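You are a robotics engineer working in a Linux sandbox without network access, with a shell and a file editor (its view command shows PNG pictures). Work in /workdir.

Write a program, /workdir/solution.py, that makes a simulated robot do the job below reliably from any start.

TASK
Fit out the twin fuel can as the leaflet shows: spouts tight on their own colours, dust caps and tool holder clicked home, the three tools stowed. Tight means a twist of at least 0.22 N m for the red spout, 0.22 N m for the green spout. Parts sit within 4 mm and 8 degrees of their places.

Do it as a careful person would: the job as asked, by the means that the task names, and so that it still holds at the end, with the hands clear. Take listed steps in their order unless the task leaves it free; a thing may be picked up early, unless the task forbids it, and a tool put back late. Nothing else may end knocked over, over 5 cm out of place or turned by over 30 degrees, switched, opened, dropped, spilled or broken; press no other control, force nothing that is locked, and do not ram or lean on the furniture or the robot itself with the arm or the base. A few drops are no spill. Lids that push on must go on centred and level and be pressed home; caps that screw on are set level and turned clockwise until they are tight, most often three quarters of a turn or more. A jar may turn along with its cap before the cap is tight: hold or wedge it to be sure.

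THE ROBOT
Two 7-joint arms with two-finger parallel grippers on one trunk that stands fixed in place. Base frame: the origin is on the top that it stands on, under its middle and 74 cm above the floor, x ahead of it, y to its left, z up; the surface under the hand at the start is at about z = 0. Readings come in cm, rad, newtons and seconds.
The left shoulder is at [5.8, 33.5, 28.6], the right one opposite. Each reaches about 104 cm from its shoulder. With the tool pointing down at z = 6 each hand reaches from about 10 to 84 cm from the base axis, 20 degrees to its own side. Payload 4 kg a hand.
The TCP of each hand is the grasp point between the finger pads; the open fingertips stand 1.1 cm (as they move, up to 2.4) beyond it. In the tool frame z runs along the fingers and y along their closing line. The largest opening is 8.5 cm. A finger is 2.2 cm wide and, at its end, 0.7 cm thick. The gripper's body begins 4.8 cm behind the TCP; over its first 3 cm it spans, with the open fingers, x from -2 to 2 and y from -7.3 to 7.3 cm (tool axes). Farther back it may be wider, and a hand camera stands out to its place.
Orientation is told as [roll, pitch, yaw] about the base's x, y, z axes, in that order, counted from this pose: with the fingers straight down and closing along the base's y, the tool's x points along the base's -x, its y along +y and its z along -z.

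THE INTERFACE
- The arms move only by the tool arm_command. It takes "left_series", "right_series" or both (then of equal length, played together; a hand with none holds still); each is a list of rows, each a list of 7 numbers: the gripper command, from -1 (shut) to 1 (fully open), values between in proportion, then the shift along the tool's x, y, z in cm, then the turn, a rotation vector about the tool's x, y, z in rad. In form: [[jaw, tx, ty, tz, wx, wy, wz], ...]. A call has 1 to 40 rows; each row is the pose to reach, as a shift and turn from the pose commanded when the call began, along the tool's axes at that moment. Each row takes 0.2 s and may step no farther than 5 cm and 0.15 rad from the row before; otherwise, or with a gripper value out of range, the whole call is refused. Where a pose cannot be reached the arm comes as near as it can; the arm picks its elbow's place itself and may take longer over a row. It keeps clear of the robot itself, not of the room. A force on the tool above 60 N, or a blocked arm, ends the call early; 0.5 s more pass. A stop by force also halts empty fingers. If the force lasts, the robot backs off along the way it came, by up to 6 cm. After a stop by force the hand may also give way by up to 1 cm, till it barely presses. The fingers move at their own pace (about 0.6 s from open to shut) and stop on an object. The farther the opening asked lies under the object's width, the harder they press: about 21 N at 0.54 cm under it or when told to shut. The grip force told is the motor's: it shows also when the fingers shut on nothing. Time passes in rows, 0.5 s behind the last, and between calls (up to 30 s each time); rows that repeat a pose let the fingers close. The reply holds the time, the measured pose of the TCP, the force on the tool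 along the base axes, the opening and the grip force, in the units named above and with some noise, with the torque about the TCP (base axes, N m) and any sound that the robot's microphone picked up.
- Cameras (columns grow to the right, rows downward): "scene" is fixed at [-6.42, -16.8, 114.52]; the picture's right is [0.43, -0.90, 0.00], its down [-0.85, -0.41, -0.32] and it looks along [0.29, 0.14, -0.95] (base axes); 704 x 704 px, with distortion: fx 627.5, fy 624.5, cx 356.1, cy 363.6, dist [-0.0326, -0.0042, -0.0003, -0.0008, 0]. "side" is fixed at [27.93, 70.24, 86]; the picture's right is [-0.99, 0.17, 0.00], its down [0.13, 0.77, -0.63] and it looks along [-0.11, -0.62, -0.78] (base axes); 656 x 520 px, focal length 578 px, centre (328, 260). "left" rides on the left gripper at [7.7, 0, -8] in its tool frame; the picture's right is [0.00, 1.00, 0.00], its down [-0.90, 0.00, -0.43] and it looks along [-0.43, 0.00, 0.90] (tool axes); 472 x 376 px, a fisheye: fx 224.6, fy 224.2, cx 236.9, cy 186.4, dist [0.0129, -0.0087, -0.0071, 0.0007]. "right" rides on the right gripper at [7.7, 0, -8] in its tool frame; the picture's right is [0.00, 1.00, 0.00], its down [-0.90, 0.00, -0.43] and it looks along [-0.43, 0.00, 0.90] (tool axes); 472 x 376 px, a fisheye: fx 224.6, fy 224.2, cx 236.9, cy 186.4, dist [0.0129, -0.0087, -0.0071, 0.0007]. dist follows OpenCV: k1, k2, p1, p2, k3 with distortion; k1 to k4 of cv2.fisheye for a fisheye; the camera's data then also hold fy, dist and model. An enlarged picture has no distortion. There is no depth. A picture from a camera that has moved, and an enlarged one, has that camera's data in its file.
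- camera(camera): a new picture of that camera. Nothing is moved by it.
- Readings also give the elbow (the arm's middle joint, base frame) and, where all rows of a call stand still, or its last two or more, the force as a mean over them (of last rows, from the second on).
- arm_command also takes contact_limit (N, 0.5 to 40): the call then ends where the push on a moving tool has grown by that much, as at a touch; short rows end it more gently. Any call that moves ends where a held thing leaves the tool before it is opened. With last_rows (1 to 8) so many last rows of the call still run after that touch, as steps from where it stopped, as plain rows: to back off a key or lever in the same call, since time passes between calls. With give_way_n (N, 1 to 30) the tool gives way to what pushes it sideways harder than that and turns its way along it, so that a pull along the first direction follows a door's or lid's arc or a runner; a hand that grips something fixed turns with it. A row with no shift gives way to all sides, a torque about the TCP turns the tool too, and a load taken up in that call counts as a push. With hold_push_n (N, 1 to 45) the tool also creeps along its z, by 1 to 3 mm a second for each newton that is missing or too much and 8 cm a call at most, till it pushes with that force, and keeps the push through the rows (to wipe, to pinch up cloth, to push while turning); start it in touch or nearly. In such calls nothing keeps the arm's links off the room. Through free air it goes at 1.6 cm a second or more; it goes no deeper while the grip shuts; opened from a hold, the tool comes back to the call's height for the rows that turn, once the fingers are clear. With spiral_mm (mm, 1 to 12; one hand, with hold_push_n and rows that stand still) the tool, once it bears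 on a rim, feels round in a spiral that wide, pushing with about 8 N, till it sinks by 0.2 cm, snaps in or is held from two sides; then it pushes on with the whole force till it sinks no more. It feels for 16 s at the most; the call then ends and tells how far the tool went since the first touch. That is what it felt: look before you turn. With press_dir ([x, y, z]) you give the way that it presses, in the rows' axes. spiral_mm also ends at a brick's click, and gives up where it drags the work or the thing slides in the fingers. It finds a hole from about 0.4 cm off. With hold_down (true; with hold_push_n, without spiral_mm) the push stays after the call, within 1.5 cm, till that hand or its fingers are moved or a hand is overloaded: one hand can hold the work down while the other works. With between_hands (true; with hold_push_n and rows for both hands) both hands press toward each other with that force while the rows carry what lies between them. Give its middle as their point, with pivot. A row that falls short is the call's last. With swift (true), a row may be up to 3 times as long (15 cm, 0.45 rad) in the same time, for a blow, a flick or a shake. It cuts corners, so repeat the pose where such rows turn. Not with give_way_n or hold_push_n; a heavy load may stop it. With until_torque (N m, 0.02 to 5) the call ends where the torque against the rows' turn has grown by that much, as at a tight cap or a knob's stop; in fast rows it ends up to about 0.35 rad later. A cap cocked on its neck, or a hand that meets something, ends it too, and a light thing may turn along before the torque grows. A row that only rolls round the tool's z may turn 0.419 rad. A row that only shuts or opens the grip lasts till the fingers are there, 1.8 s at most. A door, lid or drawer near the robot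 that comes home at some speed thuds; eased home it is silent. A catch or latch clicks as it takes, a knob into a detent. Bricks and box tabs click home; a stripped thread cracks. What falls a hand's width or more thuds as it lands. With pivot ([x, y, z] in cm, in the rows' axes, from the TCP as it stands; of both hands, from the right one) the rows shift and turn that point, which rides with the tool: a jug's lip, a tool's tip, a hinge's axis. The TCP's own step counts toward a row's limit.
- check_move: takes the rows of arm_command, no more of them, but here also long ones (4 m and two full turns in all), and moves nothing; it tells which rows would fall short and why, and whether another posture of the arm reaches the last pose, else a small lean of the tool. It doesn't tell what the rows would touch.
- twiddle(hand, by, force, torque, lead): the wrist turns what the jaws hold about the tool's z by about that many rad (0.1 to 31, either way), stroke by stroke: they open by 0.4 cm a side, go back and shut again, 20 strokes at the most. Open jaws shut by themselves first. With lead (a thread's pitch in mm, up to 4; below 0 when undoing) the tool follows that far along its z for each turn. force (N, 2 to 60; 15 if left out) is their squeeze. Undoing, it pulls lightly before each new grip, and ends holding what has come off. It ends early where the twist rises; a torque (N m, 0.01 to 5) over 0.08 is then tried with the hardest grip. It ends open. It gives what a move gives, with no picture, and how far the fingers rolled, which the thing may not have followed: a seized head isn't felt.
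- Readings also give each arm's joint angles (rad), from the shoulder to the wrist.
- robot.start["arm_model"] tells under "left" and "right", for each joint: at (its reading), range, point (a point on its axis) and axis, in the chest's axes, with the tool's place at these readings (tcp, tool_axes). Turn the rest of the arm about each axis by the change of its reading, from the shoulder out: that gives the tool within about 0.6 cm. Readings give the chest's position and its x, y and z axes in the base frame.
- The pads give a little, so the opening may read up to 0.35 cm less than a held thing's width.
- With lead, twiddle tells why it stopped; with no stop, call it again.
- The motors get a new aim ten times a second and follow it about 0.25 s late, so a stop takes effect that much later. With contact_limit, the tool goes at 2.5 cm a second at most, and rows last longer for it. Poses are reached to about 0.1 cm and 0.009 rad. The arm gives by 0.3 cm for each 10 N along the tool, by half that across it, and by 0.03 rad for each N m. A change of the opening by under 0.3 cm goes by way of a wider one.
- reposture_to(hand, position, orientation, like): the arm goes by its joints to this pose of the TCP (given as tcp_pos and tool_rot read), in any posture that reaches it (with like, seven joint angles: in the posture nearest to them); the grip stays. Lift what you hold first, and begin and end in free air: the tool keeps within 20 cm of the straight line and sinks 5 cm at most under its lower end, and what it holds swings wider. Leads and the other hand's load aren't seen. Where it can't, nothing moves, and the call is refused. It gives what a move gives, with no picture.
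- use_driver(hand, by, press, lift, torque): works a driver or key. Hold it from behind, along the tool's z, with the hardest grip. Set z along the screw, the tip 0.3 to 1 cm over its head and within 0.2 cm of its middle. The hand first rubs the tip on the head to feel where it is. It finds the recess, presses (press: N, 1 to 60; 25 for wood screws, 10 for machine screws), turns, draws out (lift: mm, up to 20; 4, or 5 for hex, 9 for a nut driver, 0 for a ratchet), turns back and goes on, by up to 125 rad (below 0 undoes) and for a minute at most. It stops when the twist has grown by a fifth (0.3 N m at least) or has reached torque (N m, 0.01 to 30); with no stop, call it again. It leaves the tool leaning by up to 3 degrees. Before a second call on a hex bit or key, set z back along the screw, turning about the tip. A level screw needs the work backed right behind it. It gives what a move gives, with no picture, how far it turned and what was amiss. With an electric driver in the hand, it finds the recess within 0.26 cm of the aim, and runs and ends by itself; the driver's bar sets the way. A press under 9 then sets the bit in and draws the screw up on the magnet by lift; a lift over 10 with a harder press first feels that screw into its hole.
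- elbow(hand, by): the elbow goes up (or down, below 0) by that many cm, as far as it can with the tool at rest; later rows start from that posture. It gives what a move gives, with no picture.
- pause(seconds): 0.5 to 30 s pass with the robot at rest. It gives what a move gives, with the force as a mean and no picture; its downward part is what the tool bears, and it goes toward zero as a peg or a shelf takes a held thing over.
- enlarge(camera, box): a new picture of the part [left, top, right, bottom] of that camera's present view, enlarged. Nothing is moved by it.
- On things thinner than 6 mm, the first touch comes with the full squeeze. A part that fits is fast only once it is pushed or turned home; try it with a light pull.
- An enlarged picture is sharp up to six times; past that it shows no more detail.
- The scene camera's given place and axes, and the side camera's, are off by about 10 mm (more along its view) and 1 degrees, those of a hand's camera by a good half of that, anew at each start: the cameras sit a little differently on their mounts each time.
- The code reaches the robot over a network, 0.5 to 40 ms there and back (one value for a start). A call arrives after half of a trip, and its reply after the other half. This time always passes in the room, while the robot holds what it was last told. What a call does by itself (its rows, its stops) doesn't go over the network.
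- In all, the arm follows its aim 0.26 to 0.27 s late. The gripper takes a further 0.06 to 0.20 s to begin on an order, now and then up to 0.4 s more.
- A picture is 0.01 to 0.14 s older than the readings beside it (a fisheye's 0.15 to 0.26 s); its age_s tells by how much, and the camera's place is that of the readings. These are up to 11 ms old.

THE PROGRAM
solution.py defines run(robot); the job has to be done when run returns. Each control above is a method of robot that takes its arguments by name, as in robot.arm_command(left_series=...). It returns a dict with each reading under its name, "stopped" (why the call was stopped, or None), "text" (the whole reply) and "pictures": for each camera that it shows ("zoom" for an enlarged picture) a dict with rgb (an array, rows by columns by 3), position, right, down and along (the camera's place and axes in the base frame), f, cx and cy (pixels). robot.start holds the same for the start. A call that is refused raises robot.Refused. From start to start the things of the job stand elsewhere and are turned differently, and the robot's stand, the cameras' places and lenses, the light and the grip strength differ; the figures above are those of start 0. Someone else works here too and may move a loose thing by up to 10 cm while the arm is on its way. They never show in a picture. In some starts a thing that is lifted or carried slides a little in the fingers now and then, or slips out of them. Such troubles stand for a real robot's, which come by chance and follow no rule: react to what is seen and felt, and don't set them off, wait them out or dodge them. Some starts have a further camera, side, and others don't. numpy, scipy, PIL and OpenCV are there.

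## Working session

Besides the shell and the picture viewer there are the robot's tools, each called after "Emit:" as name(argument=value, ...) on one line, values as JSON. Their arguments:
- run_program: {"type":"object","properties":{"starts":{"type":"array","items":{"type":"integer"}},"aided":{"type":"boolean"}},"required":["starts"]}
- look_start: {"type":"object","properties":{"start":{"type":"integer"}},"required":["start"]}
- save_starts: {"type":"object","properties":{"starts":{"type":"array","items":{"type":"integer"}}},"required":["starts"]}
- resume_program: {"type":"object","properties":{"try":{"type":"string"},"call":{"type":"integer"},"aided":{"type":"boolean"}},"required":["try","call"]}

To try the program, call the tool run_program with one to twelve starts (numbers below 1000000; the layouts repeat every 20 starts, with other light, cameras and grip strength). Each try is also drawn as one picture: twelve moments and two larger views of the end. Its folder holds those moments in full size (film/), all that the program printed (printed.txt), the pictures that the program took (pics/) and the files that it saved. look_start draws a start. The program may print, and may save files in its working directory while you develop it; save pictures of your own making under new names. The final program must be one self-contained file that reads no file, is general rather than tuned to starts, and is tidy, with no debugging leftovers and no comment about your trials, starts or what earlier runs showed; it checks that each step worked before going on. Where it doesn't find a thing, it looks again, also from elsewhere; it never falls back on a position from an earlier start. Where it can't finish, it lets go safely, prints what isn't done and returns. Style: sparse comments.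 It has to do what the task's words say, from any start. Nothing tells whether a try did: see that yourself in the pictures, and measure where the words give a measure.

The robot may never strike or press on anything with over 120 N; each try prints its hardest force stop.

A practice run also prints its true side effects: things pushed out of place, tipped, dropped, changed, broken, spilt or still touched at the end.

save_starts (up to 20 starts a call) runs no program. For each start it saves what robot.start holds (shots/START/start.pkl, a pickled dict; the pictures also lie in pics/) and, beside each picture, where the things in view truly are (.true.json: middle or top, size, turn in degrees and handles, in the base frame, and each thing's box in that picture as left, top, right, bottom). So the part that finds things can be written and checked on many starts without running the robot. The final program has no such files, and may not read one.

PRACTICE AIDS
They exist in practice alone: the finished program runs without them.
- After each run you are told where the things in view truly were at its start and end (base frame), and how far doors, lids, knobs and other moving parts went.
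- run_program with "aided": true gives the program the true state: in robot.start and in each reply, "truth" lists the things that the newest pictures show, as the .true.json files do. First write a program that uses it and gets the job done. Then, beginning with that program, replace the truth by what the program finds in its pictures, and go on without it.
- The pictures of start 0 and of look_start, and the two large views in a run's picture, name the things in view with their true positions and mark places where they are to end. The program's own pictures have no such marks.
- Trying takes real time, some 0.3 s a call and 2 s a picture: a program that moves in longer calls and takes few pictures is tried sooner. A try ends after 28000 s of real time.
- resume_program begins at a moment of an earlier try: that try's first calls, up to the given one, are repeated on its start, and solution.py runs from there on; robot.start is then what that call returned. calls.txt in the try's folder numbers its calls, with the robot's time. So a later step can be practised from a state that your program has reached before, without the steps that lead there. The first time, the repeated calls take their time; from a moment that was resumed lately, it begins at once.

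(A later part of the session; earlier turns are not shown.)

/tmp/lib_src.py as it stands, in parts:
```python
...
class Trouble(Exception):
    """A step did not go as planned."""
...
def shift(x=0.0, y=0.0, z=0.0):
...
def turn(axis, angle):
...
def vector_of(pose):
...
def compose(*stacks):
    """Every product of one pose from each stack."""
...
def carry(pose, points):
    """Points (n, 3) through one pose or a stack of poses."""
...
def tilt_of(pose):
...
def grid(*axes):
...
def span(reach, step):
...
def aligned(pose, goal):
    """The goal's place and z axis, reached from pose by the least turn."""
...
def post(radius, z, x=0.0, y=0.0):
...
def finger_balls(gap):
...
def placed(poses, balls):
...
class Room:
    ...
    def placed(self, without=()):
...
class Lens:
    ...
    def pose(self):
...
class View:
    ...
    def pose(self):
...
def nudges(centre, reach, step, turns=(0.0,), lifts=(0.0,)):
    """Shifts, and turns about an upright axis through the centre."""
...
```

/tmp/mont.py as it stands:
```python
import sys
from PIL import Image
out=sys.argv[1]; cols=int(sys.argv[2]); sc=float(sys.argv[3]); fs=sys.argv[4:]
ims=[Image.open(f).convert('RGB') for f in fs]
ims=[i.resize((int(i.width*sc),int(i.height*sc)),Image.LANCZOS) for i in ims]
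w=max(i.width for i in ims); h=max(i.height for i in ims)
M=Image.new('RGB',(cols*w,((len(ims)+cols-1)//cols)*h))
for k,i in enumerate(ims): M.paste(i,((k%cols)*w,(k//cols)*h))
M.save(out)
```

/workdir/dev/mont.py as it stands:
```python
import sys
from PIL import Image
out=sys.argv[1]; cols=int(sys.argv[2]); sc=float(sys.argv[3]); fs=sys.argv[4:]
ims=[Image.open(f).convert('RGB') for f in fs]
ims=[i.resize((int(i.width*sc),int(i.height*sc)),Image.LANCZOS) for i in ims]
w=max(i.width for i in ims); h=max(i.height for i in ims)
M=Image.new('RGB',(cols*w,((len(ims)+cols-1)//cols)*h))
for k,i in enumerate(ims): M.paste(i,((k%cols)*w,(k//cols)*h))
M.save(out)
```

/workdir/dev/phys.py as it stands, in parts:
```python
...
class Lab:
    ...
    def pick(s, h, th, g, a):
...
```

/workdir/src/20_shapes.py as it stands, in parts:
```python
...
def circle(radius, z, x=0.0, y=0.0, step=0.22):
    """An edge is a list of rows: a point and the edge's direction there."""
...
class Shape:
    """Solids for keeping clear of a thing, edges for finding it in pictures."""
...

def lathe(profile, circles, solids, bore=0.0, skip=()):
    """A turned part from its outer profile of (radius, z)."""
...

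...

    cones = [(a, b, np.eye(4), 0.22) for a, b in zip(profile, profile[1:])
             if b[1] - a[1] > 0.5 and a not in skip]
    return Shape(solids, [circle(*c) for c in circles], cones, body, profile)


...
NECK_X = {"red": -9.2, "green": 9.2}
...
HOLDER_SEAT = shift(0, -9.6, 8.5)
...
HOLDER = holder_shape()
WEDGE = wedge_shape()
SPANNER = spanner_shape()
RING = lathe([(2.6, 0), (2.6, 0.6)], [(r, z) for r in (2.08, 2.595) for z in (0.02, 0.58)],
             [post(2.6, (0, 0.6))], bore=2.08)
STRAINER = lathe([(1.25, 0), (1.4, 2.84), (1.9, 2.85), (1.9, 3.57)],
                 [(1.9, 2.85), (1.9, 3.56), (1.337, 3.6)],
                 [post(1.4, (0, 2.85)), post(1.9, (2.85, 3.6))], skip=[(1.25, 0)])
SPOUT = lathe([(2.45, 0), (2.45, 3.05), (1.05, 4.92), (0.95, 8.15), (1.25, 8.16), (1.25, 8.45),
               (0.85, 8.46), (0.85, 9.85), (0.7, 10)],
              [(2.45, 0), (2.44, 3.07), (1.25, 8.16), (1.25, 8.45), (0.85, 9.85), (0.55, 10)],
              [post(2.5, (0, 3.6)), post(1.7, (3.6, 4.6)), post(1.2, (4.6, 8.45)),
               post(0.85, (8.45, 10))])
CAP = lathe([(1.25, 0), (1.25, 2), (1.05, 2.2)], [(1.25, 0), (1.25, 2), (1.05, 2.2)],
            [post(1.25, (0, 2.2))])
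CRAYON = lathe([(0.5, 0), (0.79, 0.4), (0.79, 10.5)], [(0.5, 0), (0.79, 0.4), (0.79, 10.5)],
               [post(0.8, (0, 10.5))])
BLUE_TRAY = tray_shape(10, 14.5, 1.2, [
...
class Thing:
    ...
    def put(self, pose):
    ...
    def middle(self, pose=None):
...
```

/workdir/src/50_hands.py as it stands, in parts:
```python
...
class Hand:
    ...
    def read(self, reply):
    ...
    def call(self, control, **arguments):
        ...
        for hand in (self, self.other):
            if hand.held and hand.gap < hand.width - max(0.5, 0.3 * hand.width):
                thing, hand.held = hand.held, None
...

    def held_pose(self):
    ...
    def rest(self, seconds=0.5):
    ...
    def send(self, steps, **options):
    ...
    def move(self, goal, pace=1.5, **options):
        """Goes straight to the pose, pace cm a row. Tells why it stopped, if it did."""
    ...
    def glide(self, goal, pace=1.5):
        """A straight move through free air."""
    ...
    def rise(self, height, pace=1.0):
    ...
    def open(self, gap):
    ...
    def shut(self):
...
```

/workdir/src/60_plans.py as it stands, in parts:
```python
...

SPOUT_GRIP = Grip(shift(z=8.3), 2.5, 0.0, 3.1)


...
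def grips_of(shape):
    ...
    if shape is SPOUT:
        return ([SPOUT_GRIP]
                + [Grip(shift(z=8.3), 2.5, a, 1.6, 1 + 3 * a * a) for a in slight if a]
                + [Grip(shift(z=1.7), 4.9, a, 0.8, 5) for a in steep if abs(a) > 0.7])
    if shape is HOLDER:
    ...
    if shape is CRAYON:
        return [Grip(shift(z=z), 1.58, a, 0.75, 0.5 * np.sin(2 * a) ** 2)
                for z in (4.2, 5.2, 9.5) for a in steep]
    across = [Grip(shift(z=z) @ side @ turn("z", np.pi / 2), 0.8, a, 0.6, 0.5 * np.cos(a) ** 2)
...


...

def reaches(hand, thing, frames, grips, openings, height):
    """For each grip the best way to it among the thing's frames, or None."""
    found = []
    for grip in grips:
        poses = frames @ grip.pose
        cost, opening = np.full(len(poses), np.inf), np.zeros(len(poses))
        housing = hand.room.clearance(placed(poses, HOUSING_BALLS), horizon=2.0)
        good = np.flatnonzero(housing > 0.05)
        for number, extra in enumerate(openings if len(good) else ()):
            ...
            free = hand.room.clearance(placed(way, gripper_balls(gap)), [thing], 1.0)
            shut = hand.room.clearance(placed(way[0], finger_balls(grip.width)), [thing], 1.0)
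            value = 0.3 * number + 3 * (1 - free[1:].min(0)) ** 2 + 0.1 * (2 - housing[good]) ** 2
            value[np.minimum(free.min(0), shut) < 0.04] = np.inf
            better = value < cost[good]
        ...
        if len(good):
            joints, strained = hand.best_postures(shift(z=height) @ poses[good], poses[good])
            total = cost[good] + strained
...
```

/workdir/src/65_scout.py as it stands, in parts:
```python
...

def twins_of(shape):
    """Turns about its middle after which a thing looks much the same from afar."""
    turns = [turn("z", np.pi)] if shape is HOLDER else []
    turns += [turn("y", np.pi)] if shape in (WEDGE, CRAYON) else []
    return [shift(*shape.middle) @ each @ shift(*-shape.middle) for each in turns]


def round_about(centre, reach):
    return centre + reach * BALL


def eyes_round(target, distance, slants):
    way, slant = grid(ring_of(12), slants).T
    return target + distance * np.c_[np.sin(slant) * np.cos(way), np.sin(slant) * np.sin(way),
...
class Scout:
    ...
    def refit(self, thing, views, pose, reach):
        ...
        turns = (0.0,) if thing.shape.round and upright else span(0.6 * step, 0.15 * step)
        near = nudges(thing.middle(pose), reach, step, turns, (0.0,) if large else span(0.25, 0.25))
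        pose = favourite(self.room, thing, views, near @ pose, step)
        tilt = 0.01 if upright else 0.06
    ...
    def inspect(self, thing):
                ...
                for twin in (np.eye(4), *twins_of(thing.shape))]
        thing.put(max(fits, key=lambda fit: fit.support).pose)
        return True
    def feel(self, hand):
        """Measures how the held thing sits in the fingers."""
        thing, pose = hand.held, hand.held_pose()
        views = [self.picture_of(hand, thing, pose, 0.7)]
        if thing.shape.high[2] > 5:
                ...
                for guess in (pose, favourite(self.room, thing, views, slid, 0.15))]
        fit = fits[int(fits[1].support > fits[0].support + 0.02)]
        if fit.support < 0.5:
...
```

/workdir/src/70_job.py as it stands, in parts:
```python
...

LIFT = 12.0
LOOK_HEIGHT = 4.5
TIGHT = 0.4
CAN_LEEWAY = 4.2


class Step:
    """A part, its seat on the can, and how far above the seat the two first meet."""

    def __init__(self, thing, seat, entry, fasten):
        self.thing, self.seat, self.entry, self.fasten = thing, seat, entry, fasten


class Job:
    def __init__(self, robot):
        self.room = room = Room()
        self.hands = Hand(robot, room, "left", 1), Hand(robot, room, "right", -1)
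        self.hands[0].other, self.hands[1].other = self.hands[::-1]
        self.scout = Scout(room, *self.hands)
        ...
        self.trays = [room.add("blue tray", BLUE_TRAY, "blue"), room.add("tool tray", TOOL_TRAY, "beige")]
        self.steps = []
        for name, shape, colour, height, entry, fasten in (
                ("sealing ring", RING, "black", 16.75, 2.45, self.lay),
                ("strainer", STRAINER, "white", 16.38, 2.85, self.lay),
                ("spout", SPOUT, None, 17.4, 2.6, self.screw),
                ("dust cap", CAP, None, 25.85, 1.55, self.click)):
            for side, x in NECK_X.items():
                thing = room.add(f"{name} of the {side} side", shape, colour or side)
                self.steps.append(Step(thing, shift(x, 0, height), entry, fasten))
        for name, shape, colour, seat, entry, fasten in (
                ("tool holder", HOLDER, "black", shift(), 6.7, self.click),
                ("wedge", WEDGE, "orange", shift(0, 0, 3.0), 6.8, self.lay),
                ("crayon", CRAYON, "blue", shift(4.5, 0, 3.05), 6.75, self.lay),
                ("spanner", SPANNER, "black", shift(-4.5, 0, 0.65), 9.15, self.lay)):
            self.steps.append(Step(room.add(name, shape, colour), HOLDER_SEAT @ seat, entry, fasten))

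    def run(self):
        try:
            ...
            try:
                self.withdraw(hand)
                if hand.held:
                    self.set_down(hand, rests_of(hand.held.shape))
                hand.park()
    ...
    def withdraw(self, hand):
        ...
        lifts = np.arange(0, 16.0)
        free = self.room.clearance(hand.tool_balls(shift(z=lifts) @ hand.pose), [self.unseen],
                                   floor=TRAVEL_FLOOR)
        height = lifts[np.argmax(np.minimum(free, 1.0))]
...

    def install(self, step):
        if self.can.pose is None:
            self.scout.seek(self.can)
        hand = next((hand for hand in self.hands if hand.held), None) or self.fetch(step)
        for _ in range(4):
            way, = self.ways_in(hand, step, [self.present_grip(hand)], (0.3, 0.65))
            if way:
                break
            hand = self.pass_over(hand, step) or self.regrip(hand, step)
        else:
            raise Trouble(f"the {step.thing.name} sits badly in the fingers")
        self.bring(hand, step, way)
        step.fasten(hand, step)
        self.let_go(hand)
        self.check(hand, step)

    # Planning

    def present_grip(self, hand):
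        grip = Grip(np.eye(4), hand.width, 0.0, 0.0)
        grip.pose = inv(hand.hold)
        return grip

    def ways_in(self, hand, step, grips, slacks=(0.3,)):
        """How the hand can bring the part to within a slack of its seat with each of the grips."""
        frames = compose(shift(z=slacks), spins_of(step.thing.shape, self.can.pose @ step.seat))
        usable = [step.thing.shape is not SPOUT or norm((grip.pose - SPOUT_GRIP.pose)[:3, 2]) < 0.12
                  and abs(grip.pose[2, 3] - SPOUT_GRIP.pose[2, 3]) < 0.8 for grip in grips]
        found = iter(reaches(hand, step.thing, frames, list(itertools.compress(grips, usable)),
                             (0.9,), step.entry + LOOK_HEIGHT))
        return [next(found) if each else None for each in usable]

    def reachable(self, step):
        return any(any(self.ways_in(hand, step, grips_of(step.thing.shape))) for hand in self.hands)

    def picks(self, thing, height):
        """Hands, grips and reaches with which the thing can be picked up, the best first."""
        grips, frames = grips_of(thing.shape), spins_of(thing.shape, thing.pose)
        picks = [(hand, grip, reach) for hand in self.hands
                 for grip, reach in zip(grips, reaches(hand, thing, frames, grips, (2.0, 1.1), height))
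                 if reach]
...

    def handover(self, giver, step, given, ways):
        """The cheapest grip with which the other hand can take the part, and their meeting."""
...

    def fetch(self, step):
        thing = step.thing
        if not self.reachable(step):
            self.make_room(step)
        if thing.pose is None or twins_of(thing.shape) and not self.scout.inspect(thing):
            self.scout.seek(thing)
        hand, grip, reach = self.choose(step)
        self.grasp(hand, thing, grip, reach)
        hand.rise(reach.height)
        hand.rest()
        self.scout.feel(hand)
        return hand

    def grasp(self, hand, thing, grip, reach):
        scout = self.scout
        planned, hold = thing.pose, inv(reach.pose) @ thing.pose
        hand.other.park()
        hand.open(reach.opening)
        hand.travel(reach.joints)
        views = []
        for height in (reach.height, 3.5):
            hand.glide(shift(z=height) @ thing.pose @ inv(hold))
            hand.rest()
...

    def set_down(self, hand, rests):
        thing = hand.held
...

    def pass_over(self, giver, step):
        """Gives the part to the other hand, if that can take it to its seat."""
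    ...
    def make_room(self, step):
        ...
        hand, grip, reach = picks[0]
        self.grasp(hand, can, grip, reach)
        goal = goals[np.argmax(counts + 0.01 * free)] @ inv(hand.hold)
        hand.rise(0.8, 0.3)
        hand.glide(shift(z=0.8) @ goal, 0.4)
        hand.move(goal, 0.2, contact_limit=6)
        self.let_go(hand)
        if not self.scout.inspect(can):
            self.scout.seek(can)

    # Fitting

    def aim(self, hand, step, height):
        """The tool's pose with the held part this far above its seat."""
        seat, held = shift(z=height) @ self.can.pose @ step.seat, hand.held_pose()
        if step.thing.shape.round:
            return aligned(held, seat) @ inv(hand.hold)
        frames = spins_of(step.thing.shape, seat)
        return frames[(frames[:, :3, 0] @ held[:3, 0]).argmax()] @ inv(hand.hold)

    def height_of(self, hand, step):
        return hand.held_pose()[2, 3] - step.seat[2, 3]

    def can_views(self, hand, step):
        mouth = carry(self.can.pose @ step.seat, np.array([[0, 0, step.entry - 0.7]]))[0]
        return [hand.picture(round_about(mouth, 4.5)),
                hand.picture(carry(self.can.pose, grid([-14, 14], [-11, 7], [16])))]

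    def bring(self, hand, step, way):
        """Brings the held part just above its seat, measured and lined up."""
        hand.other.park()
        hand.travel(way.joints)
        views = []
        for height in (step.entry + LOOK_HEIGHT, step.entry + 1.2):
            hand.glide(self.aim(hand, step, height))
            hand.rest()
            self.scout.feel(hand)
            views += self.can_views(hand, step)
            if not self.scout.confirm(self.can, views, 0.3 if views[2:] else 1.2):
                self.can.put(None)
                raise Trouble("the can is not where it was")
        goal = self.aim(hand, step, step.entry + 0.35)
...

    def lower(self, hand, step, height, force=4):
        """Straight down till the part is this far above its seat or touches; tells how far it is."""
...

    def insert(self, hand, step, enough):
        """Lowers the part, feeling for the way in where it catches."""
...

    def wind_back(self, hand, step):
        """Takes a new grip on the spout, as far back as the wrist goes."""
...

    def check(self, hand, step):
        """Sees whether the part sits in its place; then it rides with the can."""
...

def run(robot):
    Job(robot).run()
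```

```bash
cd /workdir; awk '/SNAP.*crayon/{f=1} f' runs/028_start40/log.txt | cut -c1-200 | head -42
```

```text
 730 1224 2475  SNAP 730 crayon
 730 1224 2475  install crayon
 730 1224 2475   fetch crayon
 730 1224 2476    inspect crayon
 737 1240 2498      fit188 crayon v2 sup 0.78 n 228 mid [ 24.65 -23.94   2.08] tilt 90.1 moved 0.12 doubt [0.01 0.   0.01] err [ 0.35 -0.04  0.08] truetilt 90
 737 1240 2498     fit189 crayon v2 sup 0.78 n 228 mid [ 24.65 -23.94   2.08] tilt 90.1 moved 0.00 doubt [0.01 0.   0.01] err [ 0.35 -0.04  0.08] truetilt 90
 737 1240 2499     fit190 crayon v2 sup 0.82 n 234 mid [ 24.33 -23.96   2.08] tilt 90.0 moved 0.03 doubt [0.01 0.   0.01] err [ 0.03 -0.06  0.08] truetilt 90
 737 1240 2502    choose right lean 45 w 1.58 open 3.58 cost 0.5
 742 1250 2514     fit191 crayon v1 sup 0.88 n 112 mid [ 24.04 -23.96   1.84] tilt 90.0 moved 0.37 doubt [0.07 0.01 0.06] err [-0.26 -0.06 -0.16] truetilt 90
 742 1250 2515     fit192 crayon v1 sup 0.88 n 110 mid [ 24.02 -23.97   1.82] tilt 90.1 moved 0.26 doubt [0.07 0.01 0.06] err [-0.28 -0.07 -0.18] truetilt 90
 745 1253 2520     fit193 crayon v1 sup 0.83 n 94 mid [ 24.16 -23.96   2.05] tilt 89.3 moved 0.02 doubt [0.07 0.01 0.02] err [-0.14 -0.06  0.05] truetilt 90
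 745 1253 2520     fit194 crayon v2 sup 0.90 n 215 mid [ 24.26 -23.96   2.06] tilt 89.1 moved 0.05 doubt [0.03 0.   0.02] err [-0.04 -0.06  0.06] truetilt 90
 753 1262 2531    take -> None r [ 29.69 -23.66   3.39] tilt 44 F[0.15 0.59 0.56] T[ 0.    0.02 -0.03] gap 1.57 q7 -0.41 held [ 19.01 -24.18   2.08] tilt 89.6
 757 1266 2541     fit195 crayon v2 sup 0.73 n 62 mid [ 24.72 -23.93  14.02] tilt 88.9 moved 0.49 doubt [0.06 0.01 0.08] err [ 0.42 -0.03  0.12] truetilt 90
 757 1266 2541     fit196 crayon v2 sup 0.71 n 62 mid [ 24.08 -23.97  13.91] tilt 89.9 moved 0.21 doubt [0.07 0.01 0.1 ] err [-0.22 -0.07  0.01] truetilt 90
 757 1266 2541    feel [-6.34  0.06  8.11] r [ 29.66 -23.64  15.31] tilt 44 F[ 0.    0.08 -0.14] T[ 0.   -0.03  0.01] gap 1.57 q7 -0.42 held [ 19.48 -24.22  13.92] tilt 88.9
 757 1266 2541   bring right crayon .
 757 1266 2543    REFUSED reposture_to it found no way there; nothing moved
 763 1274 2558     fit197 crayon v2 sup 0.74 n 62 mid [25.46  2.06 28.09] tilt 0.3 moved 0.06 doubt [0.06 0.01 0.08] err [ 0.06 -0.14  0.39] truetilt 1
 763 1274 2558     fit198 crayon v2 sup 0.85 n 60 mid [25.51  1.97 26.91] tilt 3.9 moved 1.19 doubt [0.05 0.01 0.07] err [ 0.11 -0.23 -0.79] truetilt 1
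 763 1274 2559    feel [-7.54  0.11  8.56] r [25.51  0.89 33.05] tilt 45 F[ 0.14  0.02 -0.58] T[-0.01  0.04 -0.03] gap 1.57 q7 1.31 held [25.55  1.62 21.67] tilt 3.9
 765 1274 2563     fit199 can v2 sup 0.88 n 830 mid [33.88  6.87 10.8 ] tilt 0.0 moved 0.03 doubt [0.   0.01 0.  ] err [-0.09 -0.05 -0.16] truetilt 0
 769 1279 2573     fit200 crayon v2 sup 0.85 n 62 mid [25.53  1.73 24.73] tilt 1.8 moved 0.14 doubt [0.05 0.01 0.07] err [ 0.13 -0.37 -0.77] truetilt 3
 769 1279 2573     fit201 crayon v2 sup 0.85 n 62 mid [25.53  1.73 24.73] tilt 1.8 moved 0.14 doubt [0.05 0.01 0.07] err [ 0.13 -0.37 -0.77] truetilt 3
 769 1279 2573    feel [-7.7   0.23  8.37] r [25.5   0.39 30.8 ] tilt 49 F[-0.12  0.01 -0.49] T[ 0.03 -0.02 -0.02] gap 1.57 q7 1.42 held [25.59  1.58 19.49] tilt 1.8
 771 1279 2579     fit202 can v4 sup 0.87 n 1678 mid [33.9   6.89 10.8 ] tilt 0.0 moved 0.03 doubt [0. 0. 0.] err [-0.07 -0.03 -0.15] truetilt 0
 777 1288 2592   brought r [25.49  0.46 29.94] tilt 51 F[0.2 0.1 0.3] T[ 0.03 -0.03  0.  ] gap 1.57 q7 1.46 held [25.48  2.04 18.67] tilt 0.3
 778 1290 2596    arm_command ["stopped in row 9 (right hand): the force on the tool changed by as much as was asked; the commanded pose now lies on the row's line, as far along as the tool got"]
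 778 1290 2596   lower -> 5.91 r [25.52  0.38 28.73] tilt 51 F[-0.6  0.4  1.9] T[-0.01  0.04  0.03] gap 1.57 q7 1.47 held [25.5   1.96 17.46] tilt 0.3
 779 1301 2626    arm_command ['the right tool went since the first touch: [0.08, -0.34, -5.63]']
 779 1301 2626   push -> . r [25.63  0.01 23.1 ] tilt 49 F[-0.09 -0.16  2.09] T[-0.17  0.07  0.03] gap 1.57 q7 1.52 held [25.92  1.33 11.8 ] tilt 1.9
 782 1305 2633   let_go -> None r [25.64 -0.02 29.99] tilt 49 F[-0.02 -0.11  0.04] T[ 0.03 -0.04  0.01] gap 2.61 q7 1.41
 782 1305 2633   check right crayon
 785 1305 2639     fit203 can v2 sup 0.88 n 1126 mid [33.91  6.9  10.8 ] tilt 0.0 moved 0.02 doubt [0.   0.01 0.  ] err [-0.06 -0.01  0.08] truetilt 0
 785 1305 2639    fit204 crayon v2 sup 0.77 n 44 mid [25.58  1.87 16.24] tilt 1.7 moved 0.56 doubt [0.19 0.19 0.19] err [-0.02 -0.13 -0.56] truetilt 0
 785 1305 2639    !! check the crayon does not sit in its place
 785 1305 2639   !! install the crayon does not sit in its place
 785 1305 2639  SNAP 785 crayon
 785 1305 2639  install crayon
 785 1305 2639   fetch crayon
 785 1305 2641    inspect crayon
 794 1329 2670      fit205 crayon v2 sup 0.78 n 113 mid [25.7   1.83 16.74] tilt 1.3 moved 0.11 doubt [0.04 0.02 0.02] err [ 0.1  -0.17 -0.06] truetilt 0
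```

```bash
cd /workdir; python dev/mont.py /tmp/m.png 2 1 runs/028_start40/fits/{188,190,197,198,194,204}.jpg; python dev/truth.py | grep -o "wed([^)]*) cray([^)]*) span([^)]*)" | tr '\n' ';'
```

```text
wed(25,-30;-87) cray(24,-24;-87) span(27,-16;-87);wed(30,-36;-90) cray(29,-30;-90) span(32,-22;-90);wed(30,-34;-92) cray(29,-28;-92) span(33,-21;-92);wed(20,-37;-88) cray(20,-30;-88) span(22,-23;-88);wed(20,-37;-91) cray(20,-30;-91) span(23,-23;-91);wed(30,-26;-90) cray(29,-20;-90) span(33,-12;-90);wed(25,-41;-89) cray(24,-35;-89) span(28,-28;-89);wed(25,-31;-90) cray(24,-25;-90) span(28,-17;-90);wed(30,-26;-90) cray(29,-20;-90) span(33,-12;-90);wed(30,-35;-91) cray(29,-28;-91) span(33,-21;-91);wed(30,-36;-90) cray(29,-30;-90) span(33,-22;-90);wed(20,-42;-90) cray(19,-36;-90) span(22,-29;-90);wed(25,-31;-90) cray(24,-25;-90) span(28,-17;-90);wed(30,-31;-90) cray(29,-25;-90) span(33,-17;-90);wed(25,-41;-90) cray(24,-35;-90) span(28,-27;-90);wed(20,-31;-90) cray(19,-25;-90) span(22,-17;-90);wed(25,-31;-90) cray(24,-25;-90) span(28,-17;-90);wed(29,-27;-90) cray(29,-21;-90) span(32,-14;-90);wed(30,-35;-88) cray(30,-29;-88) span(32,-22;-88);wed(30,-42;-88) cray(30,-35;-88) span(32,-28;-88);
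```

View /tmp/m.png

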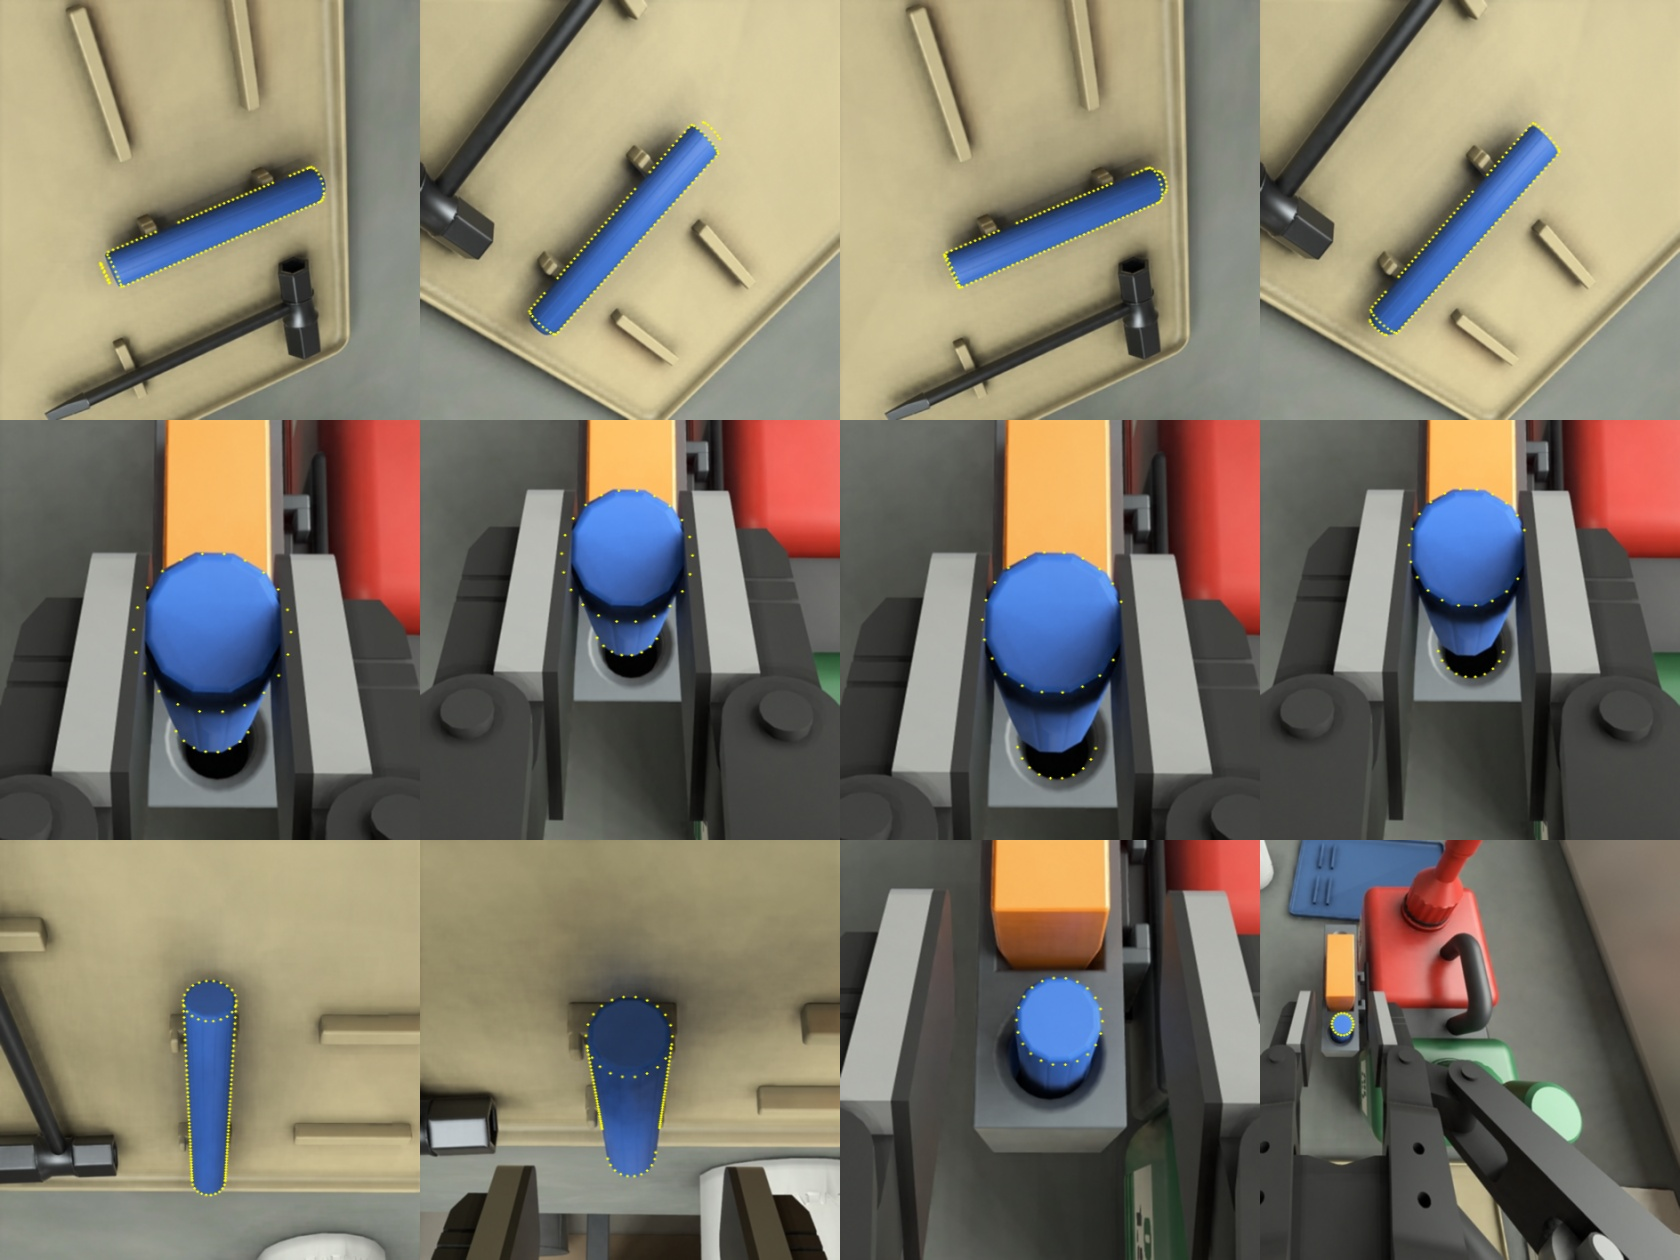

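```bash
cd /workdir; cp -r src /tmp/src_v1; python - <<'E'
import re
def sub(path, old, new):
    s=open(path).read(); assert s.count(old)==1,(path,old,s.count(old)); open(path,'w').write(s.replace(old,new))
# shapes
sub('src/20_shapes.py','''def lathe(profile, circles, solids, bore=0.0, skip=()):''','''def lathe(profile, circles, solids, bore=0.0, skip=(), steps=(0.22, 0.22)):''')
sub('src/20_shapes.py','''    cones = [(a, b, np.eye(4), 0.22) for a, b in zip(profile, profile[1:])
             if b[1] - a[1] > 0.5 and a not in skip]
    return Shape(solids, [circle(*c) for c in circles], cones, body, profile)''','''    cones = [(a, b, np.eye(4), steps[1]) for a, b in zip(profile, profile[1:])
             if b[1] - a[1] > 0.5 and a not in skip]
    return Shape(solids, [circle(*c, step=steps[0]) for c in circles], cones, body, profile)''')
sub('src/20_shapes.py','''CRAYON = lathe([(0.5, 0), (0.79, 0.4), (0.79, 10.5)], [(0.5, 0), (0.79, 0.4), (0.79, 10.5)],
               [post(0.8, (0, 10.5))])''','''CRAYON = lathe(*[[(0.5, 0), (0.785, 0.4), (0.785, 10.4), (0.7, 10.5)]] * 2,
               [post(0.8, (0, 10.5))], steps=(0.13, 0.3))''')
# hands
sub('src/50_hands.py','hand.gap < hand.width - max(0.5, 0.3 * hand.width)','hand.gap < min(0.3, 0.5 * hand.width)')
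# plans
sub('src/60_plans.py','''SPOUT_GRIP = Grip(shift(z=8.3), 2.5, 0.0, 3.1)
''','''COLLAR_GRIP = Grip(shift(z=8.3), 2.5, 0.0, 3.1)
NUT_GRIPS = [Grip(shift(z=1.7), 4.9, a, 0.8, 4 + 0.5 * abs(a))
             for a in np.radians(span(135, 15)) if abs(a) > 0.7]
''')
sub('src/60_plans.py','''        return ([SPOUT_GRIP]
                + [Grip(shift(z=8.3), 2.5, a, 1.6, 1 + 3 * a * a) for a in slight if a]
                + [Grip(shift(z=1.7), 4.9, a, 0.8, 5) for a in steep if abs(a) > 0.7])''','''        leaning = [Grip(shift(z=8.3), 2.5, a, 1.6, 0.5 + 3 * a * a) for a in slight if a]
        return [COLLAR_GRIP, *leaning, *NUT_GRIPS]''')
sub('src/60_plans.py','''0.5 * np.sin(2 * a) ** 2)
''','''0.5 * np.sin(2 * a) ** 2 + 0.5 * (0.4 < a < 1.2))
''')
sub('src/60_plans.py','''def reaches(hand, thing, frames, grips, openings, height):
    """For each grip the best way to it among the thing's frames, or None."""
    found = []
    for grip in grips:
        poses = frames @ grip.pose
        cost, opening = np.full(len(poses), np.inf), np.zeros(len(poses))
        housing = hand.room.clearance(placed(poses, HOUSING_BALLS), horizon=2.0)
        good = np.flatnonzero(housing > 0.05)''','''def reaches(hand, thing, frames, grips, openings, height, swings=(0.0,)):
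    """For each grip the best way to it among the thing's frames, or None.

    swings are the turns about the thing's axis for which the grip needs room.
    """
    found = []
    for grip in grips:
        swung = frames @ turn("z", swings)[:, None] @ grip.pose
        poses = swung[0]
        cost, opening = np.full(len(poses), np.inf), np.zeros(len(poses))
        housing = hand.room.clearance(placed(swung, HOUSING_BALLS), horizon=2.0).min(0)
        good = np.flatnonzero(housing > 0.05)''')
sub('src/60_plans.py','''            shut = hand.room.clearance(placed(way[0], finger_balls(grip.width)), [thing], 1.0)
''','''            shut = hand.room.clearance(placed(swung[:, good], finger_balls(grip.width)), [thing], 1.0)
''')
sub('src/60_plans.py','np.minimum(free.min(0), shut) < 0.04','np.minimum(free.min(0), shut.min(0)) < 0.04')
sub('src/60_plans.py','hand.best_postures(shift(z=height) @ poses[good], poses[good])','hand.best_postures(shift(z=height) @ poses[good], *swung[:, good])')
# scout
sub('src/65_scout.py','''def twins_of(shape):
    """Turns about its middle after which a thing looks much the same from afar."""
    turns = [turn("z", np.pi)] if shape is HOLDER else []
    turns += [turn("y", np.pi)] if shape in (WEDGE, CRAYON) else []
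    return [shift(*shape.middle) @ each @ shift(*-shape.middle) for each in turns]
''','''def twins_of(shape):
    """Half turns after which a thing looks much the same from afar."""
    frames = {HOLDER: [np.eye(4)], CRAYON: [turn("x", np.pi / 2)], CAP: [turn("x", np.pi / 2)],
              WEDGE: turn("x", np.radians([80, 100]))}.get(shape, ())
    return [shift(*shape.middle) @ frame @ turn("z", np.pi) @ inv(frame) @ shift(*-shape.middle)
            for frame in frames]


def merit(shape, fit):
    """A fit's support, less where it leaves the thing leaning in the air."""
    tilts = np.array([0, *map(tilt_of, rests_of(shape))])
    return fit.support - np.clip(np.abs(tilts - tilt_of(fit.pose)).min() - 0.07, 0, 0.2)
''')
sub('src/65_scout.py','''        near = nudges(thing.middle(pose), reach, step, turns, (0.0,) if large else span(0.25, 0.25))
''','''        lifts = (0.0,) if large else span(0.75 if len(views) > 1 and reach > 1 else 0.25, 0.25)
        near = nudges(thing.middle(pose), reach, step, turns, lifts)
''')
sub('src/65_scout.py','''        thing.put(max(fits, key=lambda fit: fit.support).pose)''','''        thing.put(max(fits, key=lambda fit: merit(thing.shape, fit)).pose)''')
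sub('src/65_scout.py','fits[0].support + 0.02)]','fits[0].support + 0.05)]')

s=open('src/70_job.py').read()
head=s[:s.index('LIFT = 12.0')]
def between(a,b): return s[s.index(a):s.index(b)]
new=head+'''LIFT = 12.0
LOOK_HEIGHT = 4.5
SCREW_PUSH = 8
TWIST_AIM, TWIST_ENOUGH = 0.42, 0.31
TIGHTENING = 0.42
CAN_LEEWAY = 4.2


class Step:
    """A part, its seat on the can, and how far above the seat the two first meet."""

    def __init__(self, thing, seat, entry):
        self.thing, self.seat, self.entry = thing, seat, entry
        self.attempts = 0
        self.brought = self.fast = False


'''+between('class Job:','        self.steps = []')+'''        self.steps = []
        for name, shape, colour, height, entry in (
                ("sealing ring", RING, "black", 16.75, 2.45),
                ("strainer", STRAINER, "white", 16.38, 2.85),
                ("spout", SPOUT, None, 17.4, 2.6),
                ("dust cap", CAP, None, 25.85, 1.55)):
            for side, x in NECK_X.items():
                thing = room.add(f"{name} of the {side} side", shape, colour or side)
                self.steps.append(Step(thing, shift(x, 0, height), entry))
        for name, shape, colour, seat, entry in (
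                ("tool holder", HOLDER, "black", shift(), 6.7),
                ("wedge", WEDGE, "orange", shift(0, 0, 3.0), 6.8),
                ("crayon", CRAYON, "blue", shift(4.5, 0, 3.05), 6.75),
                ("spanner", SPANNER, "black", shift(-4.5, 0, 0.65), 9.15)):
            self.steps.append(Step(room.add(name, shape, colour), HOLDER_SEAT @ seat, entry))

'''+between('    def run(self):','    def install(self').replace('tries=6','tries=8').replace('''        free = self.room.clearance(hand.tool_balls(shift(z=lifts) @ hand.pose), [self.unseen],
                                   floor=TRAVEL_FLOOR)''','''        free = self.room.clearance(hand.tool_balls(shift(z=lifts) @ hand.pose), floor=TRAVEL_FLOOR)''')+'''    def install(self, step):
        """Takes the step up from wherever its part now is."""
        thing = step.thing
        step.attempts += 1
        if self.can.pose is None:
            self.scout.seek(self.can)
            self.can_home = self.can.middle()
            self.unseen.put(None)
        hand = next((hand for hand in self.hands if hand.held), None)
        if hand and step.attempts % 4 == 0:
            self.set_down(hand, step)
            hand = None
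        if not hand:
            self.locate(step)
        if hand or not self.mounted(step):
            hand = self.place(hand or self.fetch(step), step)
        if thing.shape is SPOUT and not step.fast:
            self.run_down(step)
            hand = self.tighten(step)
        if hand and not self.glance(hand, step):
            self.locate(step)
            if not self.sits(step, 0.5, 0.15):
                raise Trouble(f"the {thing.name} does not sit in its place")
        thing.seat = inv(self.can.pose) @ thing.pose
        self.can.riders.append(thing)

    # Looking

    def lose_can(self):
        self.can.put(None)
        self.unseen.put(shift(z=7))
        raise Trouble("the can is not where it was")

    def locate(self, step):
        """Makes sure of where the part is; one that was brought to its seat is looked for there."""
        thing = step.thing
        if step.brought:
            thing.put(None)
            if not self.scout.inspect(self.can):
                self.lose_can()
            thing.put(shift(z=0.3) @ self.can.pose @ step.seat)
        doubtful = step.attempts > 1 or step.brought or thing.shape in (HOLDER, WEDGE, CRAYON)
        if thing.pose is None or doubtful and not self.scout.inspect(thing):
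            step.brought = step.fast = False
            self.scout.seek(thing)

    def seat_near(self, step, pose):
        """The part's seat, turned as much like the pose as its shape allows."""
        seat = self.can.pose @ step.seat
        if step.thing.shape.round:
            return aligned(pose, seat)
        frames = spins_of(step.thing.shape, seat)
        return frames[(frames[:, :3, 0] @ pose[:3, 0]).argmax()]

    def sits(self, step, distance, angle, height=0.0):
        thing = step.thing
        seat = self.seat_near(step, thing.pose)
        off = thing.middle() - thing.middle(seat)
        off[2] -= np.clip(off[2], 0, height)
        return norm(off) < distance and norm(vector_of(inv(seat) @ thing.pose)[3:]) < angle

    def mounted(self, step):
        """Whether the part is on its seat as well as bringing it there again would make it."""
        if step.thing.shape is SPOUT:
            return self.sits(step, 0.7, 0.15, 1.0)
        return self.sits(step, 0.5, 0.15) and (step.fast or step.thing.shape not in (CAP, HOLDER))

    def can_views(self, hand, step):
        mouth = carry(self.can.pose @ step.seat, np.array([[0, 0, step.entry - 0.7]]))[0]
        return [hand.picture(round_about(mouth, 4.5)), self.can_view(hand)]

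    def can_view(self, hand):
        return hand.picture(carry(self.can.pose, grid([-14, 14], [-11, 7], [16])))

    def glance(self, hand, step):
        """Whether the hand that has just let go sees the part in its place."""
        thing = step.thing
        views = [self.scout.picture_of(hand, thing, thing.pose, 1.5), self.can_view(hand)]
        self.scout.confirm(self.can, views, 0.6)
        seat = self.seat_near(step, thing.pose)
        fit = Fit(self.room, thing, views, seat, shift(*thing.middle(seat)), np.repeat([0.25, 0.05], 3))
        thing.put(fit.pose)
        return fit.support > 0.65 and self.sits(step, 0.33, 0.11)

    # Planning

'''+between('    def present_grip','    def ways_in')+'''    def ways_in(self, hand, step, grips, slacks=(0.3,)):
        """How the hand can bring the part to within a slack of its seat with each of the grips."""
        frames = compose(shift(z=slacks), spins_of(step.thing.shape, self.can.pose @ step.seat))
        return reaches(hand, step.thing, frames, grips, (0.9,), step.entry + LOOK_HEIGHT)

    def reachable(self, step):
        grips = [COLLAR_GRIP] if step.thing.shape is SPOUT else grips_of(step.thing.shape)
        return any(any(self.ways_in(hand, step, grips)) for hand in self.hands)

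    def picks(self, thing, height, grips=None, swings=(0.0,)):
        """Hands, grips and reaches with which the thing can be picked up, the best first."""
        grips, frames = grips or grips_of(thing.shape), spins_of(thing.shape, thing.pose)
        picks = [(hand, grip, reach) for hand in self.hands for grip, reach in
                 zip(grips, reaches(hand, thing, frames, grips, (2.0, 1.1), height, swings)) if reach]
        return sorted(picks, key=lambda pick: pick[1].cost + pick[2].cost)

'''+between('    def handover(','    def fetch(')+'''    def fetch(self, step):
        thing = step.thing
        if not step.brought and not self.reachable(step):
            self.make_room(step)
        hand, grip, reach = self.choose(step)
        self.grasp(hand, thing, grip, reach)
        if step.brought and self.resists(hand):
            step.fast = thing.shape in (CAP, HOLDER)
            self.let_go(hand)
            raise Trouble(f"the {thing.name} does not come out of its seat")
        step.brought = step.fast = False
        hand.rise(reach.height)
        hand.rest()
        self.scout.feel(hand)
        return hand

    def resists(self, hand):
        """Whether the held thing stays put under a light pull."""
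        hand.rest()
        return bool(hand.move(shift(z=0.8) @ hand.pose, 0.08, contact_limit=3.5))

'''+between('    def grasp(','    def set_down(').replace('''        thing, pose = hand.held, hand.held_pose()
        hand.open(hand.width + 1.0)''','''        thing, pose = hand.held, hand.held_pose()
        hand.open(hand.width + 1.0)''')+'''    def set_down(self, hand, step):
        thing = hand.held
        reach = self.landing(hand, thing, self.present_grip(hand), rests_of(thing.shape))
        if not reach:
            raise Trouble(f"there is no spot to set the {thing.name} down")
        step.brought = False
        hand.other.park()
        hand.travel(reach.joints)
        hand.glide(shift(z=1.5) @ reach.pose)
        hand.settle(shift(z=1.5) @ reach.pose, within=0.1)
        hand.move(shift(z=-1) @ reach.pose, 0.2, contact_limit=3)
        self.let_go(hand, LIFT)

    def regrip(self, hand, step):
        self.set_down(hand, step)
        return self.fetch(step)

'''+between('    def pass_over(','        self.grasp(hand, can, grip, reach)')+'''        self.grasp(hand, can, grip, reach)
        goal = goals[np.argmax(counts + 0.01 * free)] @ inv(hand.hold)
        try:
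            hand.rise(0.8, 0.3)
            hand.glide(shift(z=0.8) @ goal, 0.4)
            hand.move(goal, 0.2, contact_limit=6)
        except Slipped:
            self.lose_can()
        finally:
            if hand.held:
                self.let_go(hand)
        if not self.scout.inspect(can):
            self.lose_can()

    # Fitting

    def place(self, hand, step):
        """Puts the held part on its seat, changing hands or grips where it has to."""
        for _ in range(4):
            way, = self.ways_in(hand, step, [self.present_grip(hand)], (0.3, 0.65))
            if way:
                break
            hand = self.pass_over(hand, step) or self.regrip(hand, step)
        else:
            raise Trouble(f"the {step.thing.name} sits badly in the fingers")
        self.bring(hand, step, way)
        try:
            if step.thing.shape in (CAP, HOLDER):
                self.click(hand, step)
            else:
                self.insert(hand, step, 1.3 if step.thing.shape is SPOUT else max(0.8, 0.2 * step.entry))
        finally:
            if hand.held and self.height_of(hand, step) < step.entry:
                self.let_go(hand)
        return hand

    def aim(self, hand, step, height):
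        """The tool's pose with the held part this far above its seat."""
        return shift(z=height) @ self.seat_near(step, hand.held_pose()) @ inv(hand.hold)

    def height_of(self, hand, step):
        return hand.held_pose()[2, 3] - step.seat[2, 3]

    def bring(self, hand, step, way):
        """Brings the held part just above its seat, measured and lined up."""
        hand.other.park()
        hand.travel(way.joints)
        step.brought, views = True, []
        for height in (step.entry + LOOK_HEIGHT, step.entry + 1.2):
            hand.glide(self.aim(hand, step, height))
            hand.rest()
            self.scout.feel(hand)
            views += self.can_views(hand, step)
            if not self.scout.confirm(self.can, views, 0.3 if views[2:] else 1.2):
                self.lose_can()
        goal = self.aim(hand, step, step.entry + 0.35)
        hand.glide(goal, 0.5)
        hand.settle(goal, hand.hold[:3, 3])

    def push(self, hand, force, steps=np.zeros((4, 6)), **options):
        return hand.send(steps, hold_push_n=force, press_dir=(-hand.pose[2, :3]).tolist(), **options)

'''+between('    def lower(','    def insert(')+'''    def back_out(self, hand, step, reason):
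        hand.glide(shift(z=step.entry + 1 - self.height_of(hand, step)) @ hand.pose, 0.4)
        raise Trouble(f"the {step.thing.name} {reason}")

    def insert(self, hand, step, enough):
        """Lowers the part, feeling for the way in where it catches."""
        if self.lower(hand, step, -0.3) > enough:
            self.push(hand, 6, spiral_mm=3)
        if self.height_of(hand, step) > enough and self.lower(hand, step, -0.3, 6) > enough:
            self.back_out(hand, step, "catches on its way in")

    def click(self, hand, step):
        heard = hand.heard
        self.insert(hand, step, 0.9)
        for force in (12, 18):
            self.push(hand, force, np.zeros((6, 6)))
            if hand.heard > heard:
                break
        else:
            self.push(hand, 1, np.zeros((8, 6)))
            if not self.resists(hand):
                self.back_out(hand, step, "does not click home")
        step.fast = True

    def take_spout(self, step, grips, swings=(0.0,)):
        """Grips the spout that stands on its neck."""
        picks = self.picks(step.thing, LIFT, grips, swings)
        if not picks:
            raise Trouble(f"no hand can turn the {step.thing.name}")
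        hand, grip, reach = picks[0]
        self.grasp(hand, step.thing, grip, reach)
        return hand

    def run_down(self, step):
        """Screws the spout down by its collar, stroke by stroke, until it bears on the ring."""
        hand = self.take_spout(step, [COLLAR_GRIP])
        try:
            turned = 0.0
            while turned < 36:
                ahead = self.free_roll(hand, 1)
                turned += max(ahead, 1.0)
                self.push(hand, SCREW_PUSH)
                pace = 0.2 if self.height_of(hand, step) > 0.45 else 0.1
                if not self.roll(hand, ahead, pace, hold_push_n=SCREW_PUSH, until_torque=0.17):
                    self.wind_back(hand, step)
                elif self.height_of(hand, step) < 0.45:
                    return
                else:
                    self.roll(hand, -self.free_roll(hand, -1), 0.2, hold_push_n=2)
            if self.height_of(hand, step) > 0.45:
                raise Trouble(f"the thread of the {step.thing.name} does not take")
        finally:
            if hand.held:
                self.let_go(hand)

    def twist(self, hand, axis):
        """The torque about the axis that acts on the tool, in N m."""
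        lever = (hand.pose[:3, 3] - axis[:3, 3]) / 100
        return (hand.torque + np.cross(lever, hand.force)) @ axis[:3, 2]

    def tighten(self, step):
        """Takes the spout by its wide nut and turns it in small steps, measuring the twist."""
        last_resort = Grip(shift(z=8.3), 2.5, 0.0, 3.1, 20)
        hand = self.take_spout(step, [*NUT_GRIPS, last_resort], (0, -TIGHTENING / 2, -TIGHTENING))
        axis, twists = self.can.pose @ step.seat, []
        try:
            self.push(hand, SCREW_PUSH)
            for _ in range(round(TIGHTENING / 0.03)):
                poses = axis @ turn("z", [-0.015, -0.03, -0.03, -0.03]) @ inv(axis) @ hand.pose
                self.push(hand, SCREW_PUSH, [vector_of(inv(hand.pose) @ pose) for pose in poses])
                twists.append(self.twist(hand, axis))
                if twists[-1] > TWIST_AIM or sum(twist > TWIST_ENOUGH for twist in twists) > 4:
                    break
            self.push(hand, 2)
        finally:
            if hand.held:
                self.let_go(hand, LIFT)
        if max(twists) < TWIST_AIM and sum(twist > TWIST_ENOUGH for twist in twists) < 2:
            raise Trouble(f"the {step.thing.name} does not come tight")
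        step.fast = True
        return hand

'''+between('    def wind_back(','    def check(').replace('SPOUT_GRIP','COLLAR_GRIP')+'''
def run(robot):
    Job(robot).run()
'''
new=new.replace('''                self.withdraw(hand)
                if hand.held:
                    self.set_down(hand, rests_of(hand.held.shape))''','''                self.withdraw(hand)
                if hand.held:
                    self.set_down(hand, next(step for step in self.steps if step.thing is hand.held))''')
open('src/70_job.py','w').write(new)
E
sed -n '/def wind_back/,$p' src/70_job.py
```

```text
    def wind_back(self, hand, step):
        """Takes a new grip on the spout, as far back as the wrist goes."""
        thing, angle = hand.held, self.free_roll(hand, -1)
        self.push(hand, 2)
        pose = shift(z=self.height_of(hand, step)) @ self.can.pose @ step.seat
        hand.open(3.6)
        thing.put(pose)
        self.roll(hand, -angle)
        goal = aligned(hand.pose, pose @ COLLAR_GRIP.pose)
        hand.glide(goal)
        hand.settle(goal, within=0.05)
        self.take(hand, thing, COLLAR_GRIP, pose)

    def free_roll(self, hand, sign):
        """How far the tool can roll about its own axis."""
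        angles = sign * np.arange(0.2, 5.7, 0.2)
        balls = placed(hand.pose @ turn("z", angles), gripper_balls(3.6))
        good = self.room.clearance(balls) > 0.3
        good &= hand.side * sign * hand.joints[6] + np.abs(angles) < 2.8
        return 0.2 * np.cumprod(good).sum()

    def roll(self, hand, angle, pace=0.4, **options):
        count = int(abs(angle) / pace) + 1
        for done in range(0, count, 36):
            shares = np.arange(1, min(count - done, 36) + 1) / count
            stopped = hand.send([[0, 0, 0, 0, 0, angle * share] for share in (*shares, shares[-1])],
                                **options)["stopped"]
            if stopped:
                return stopped
        return None


def run(robot):
    Job(robot).run()
```

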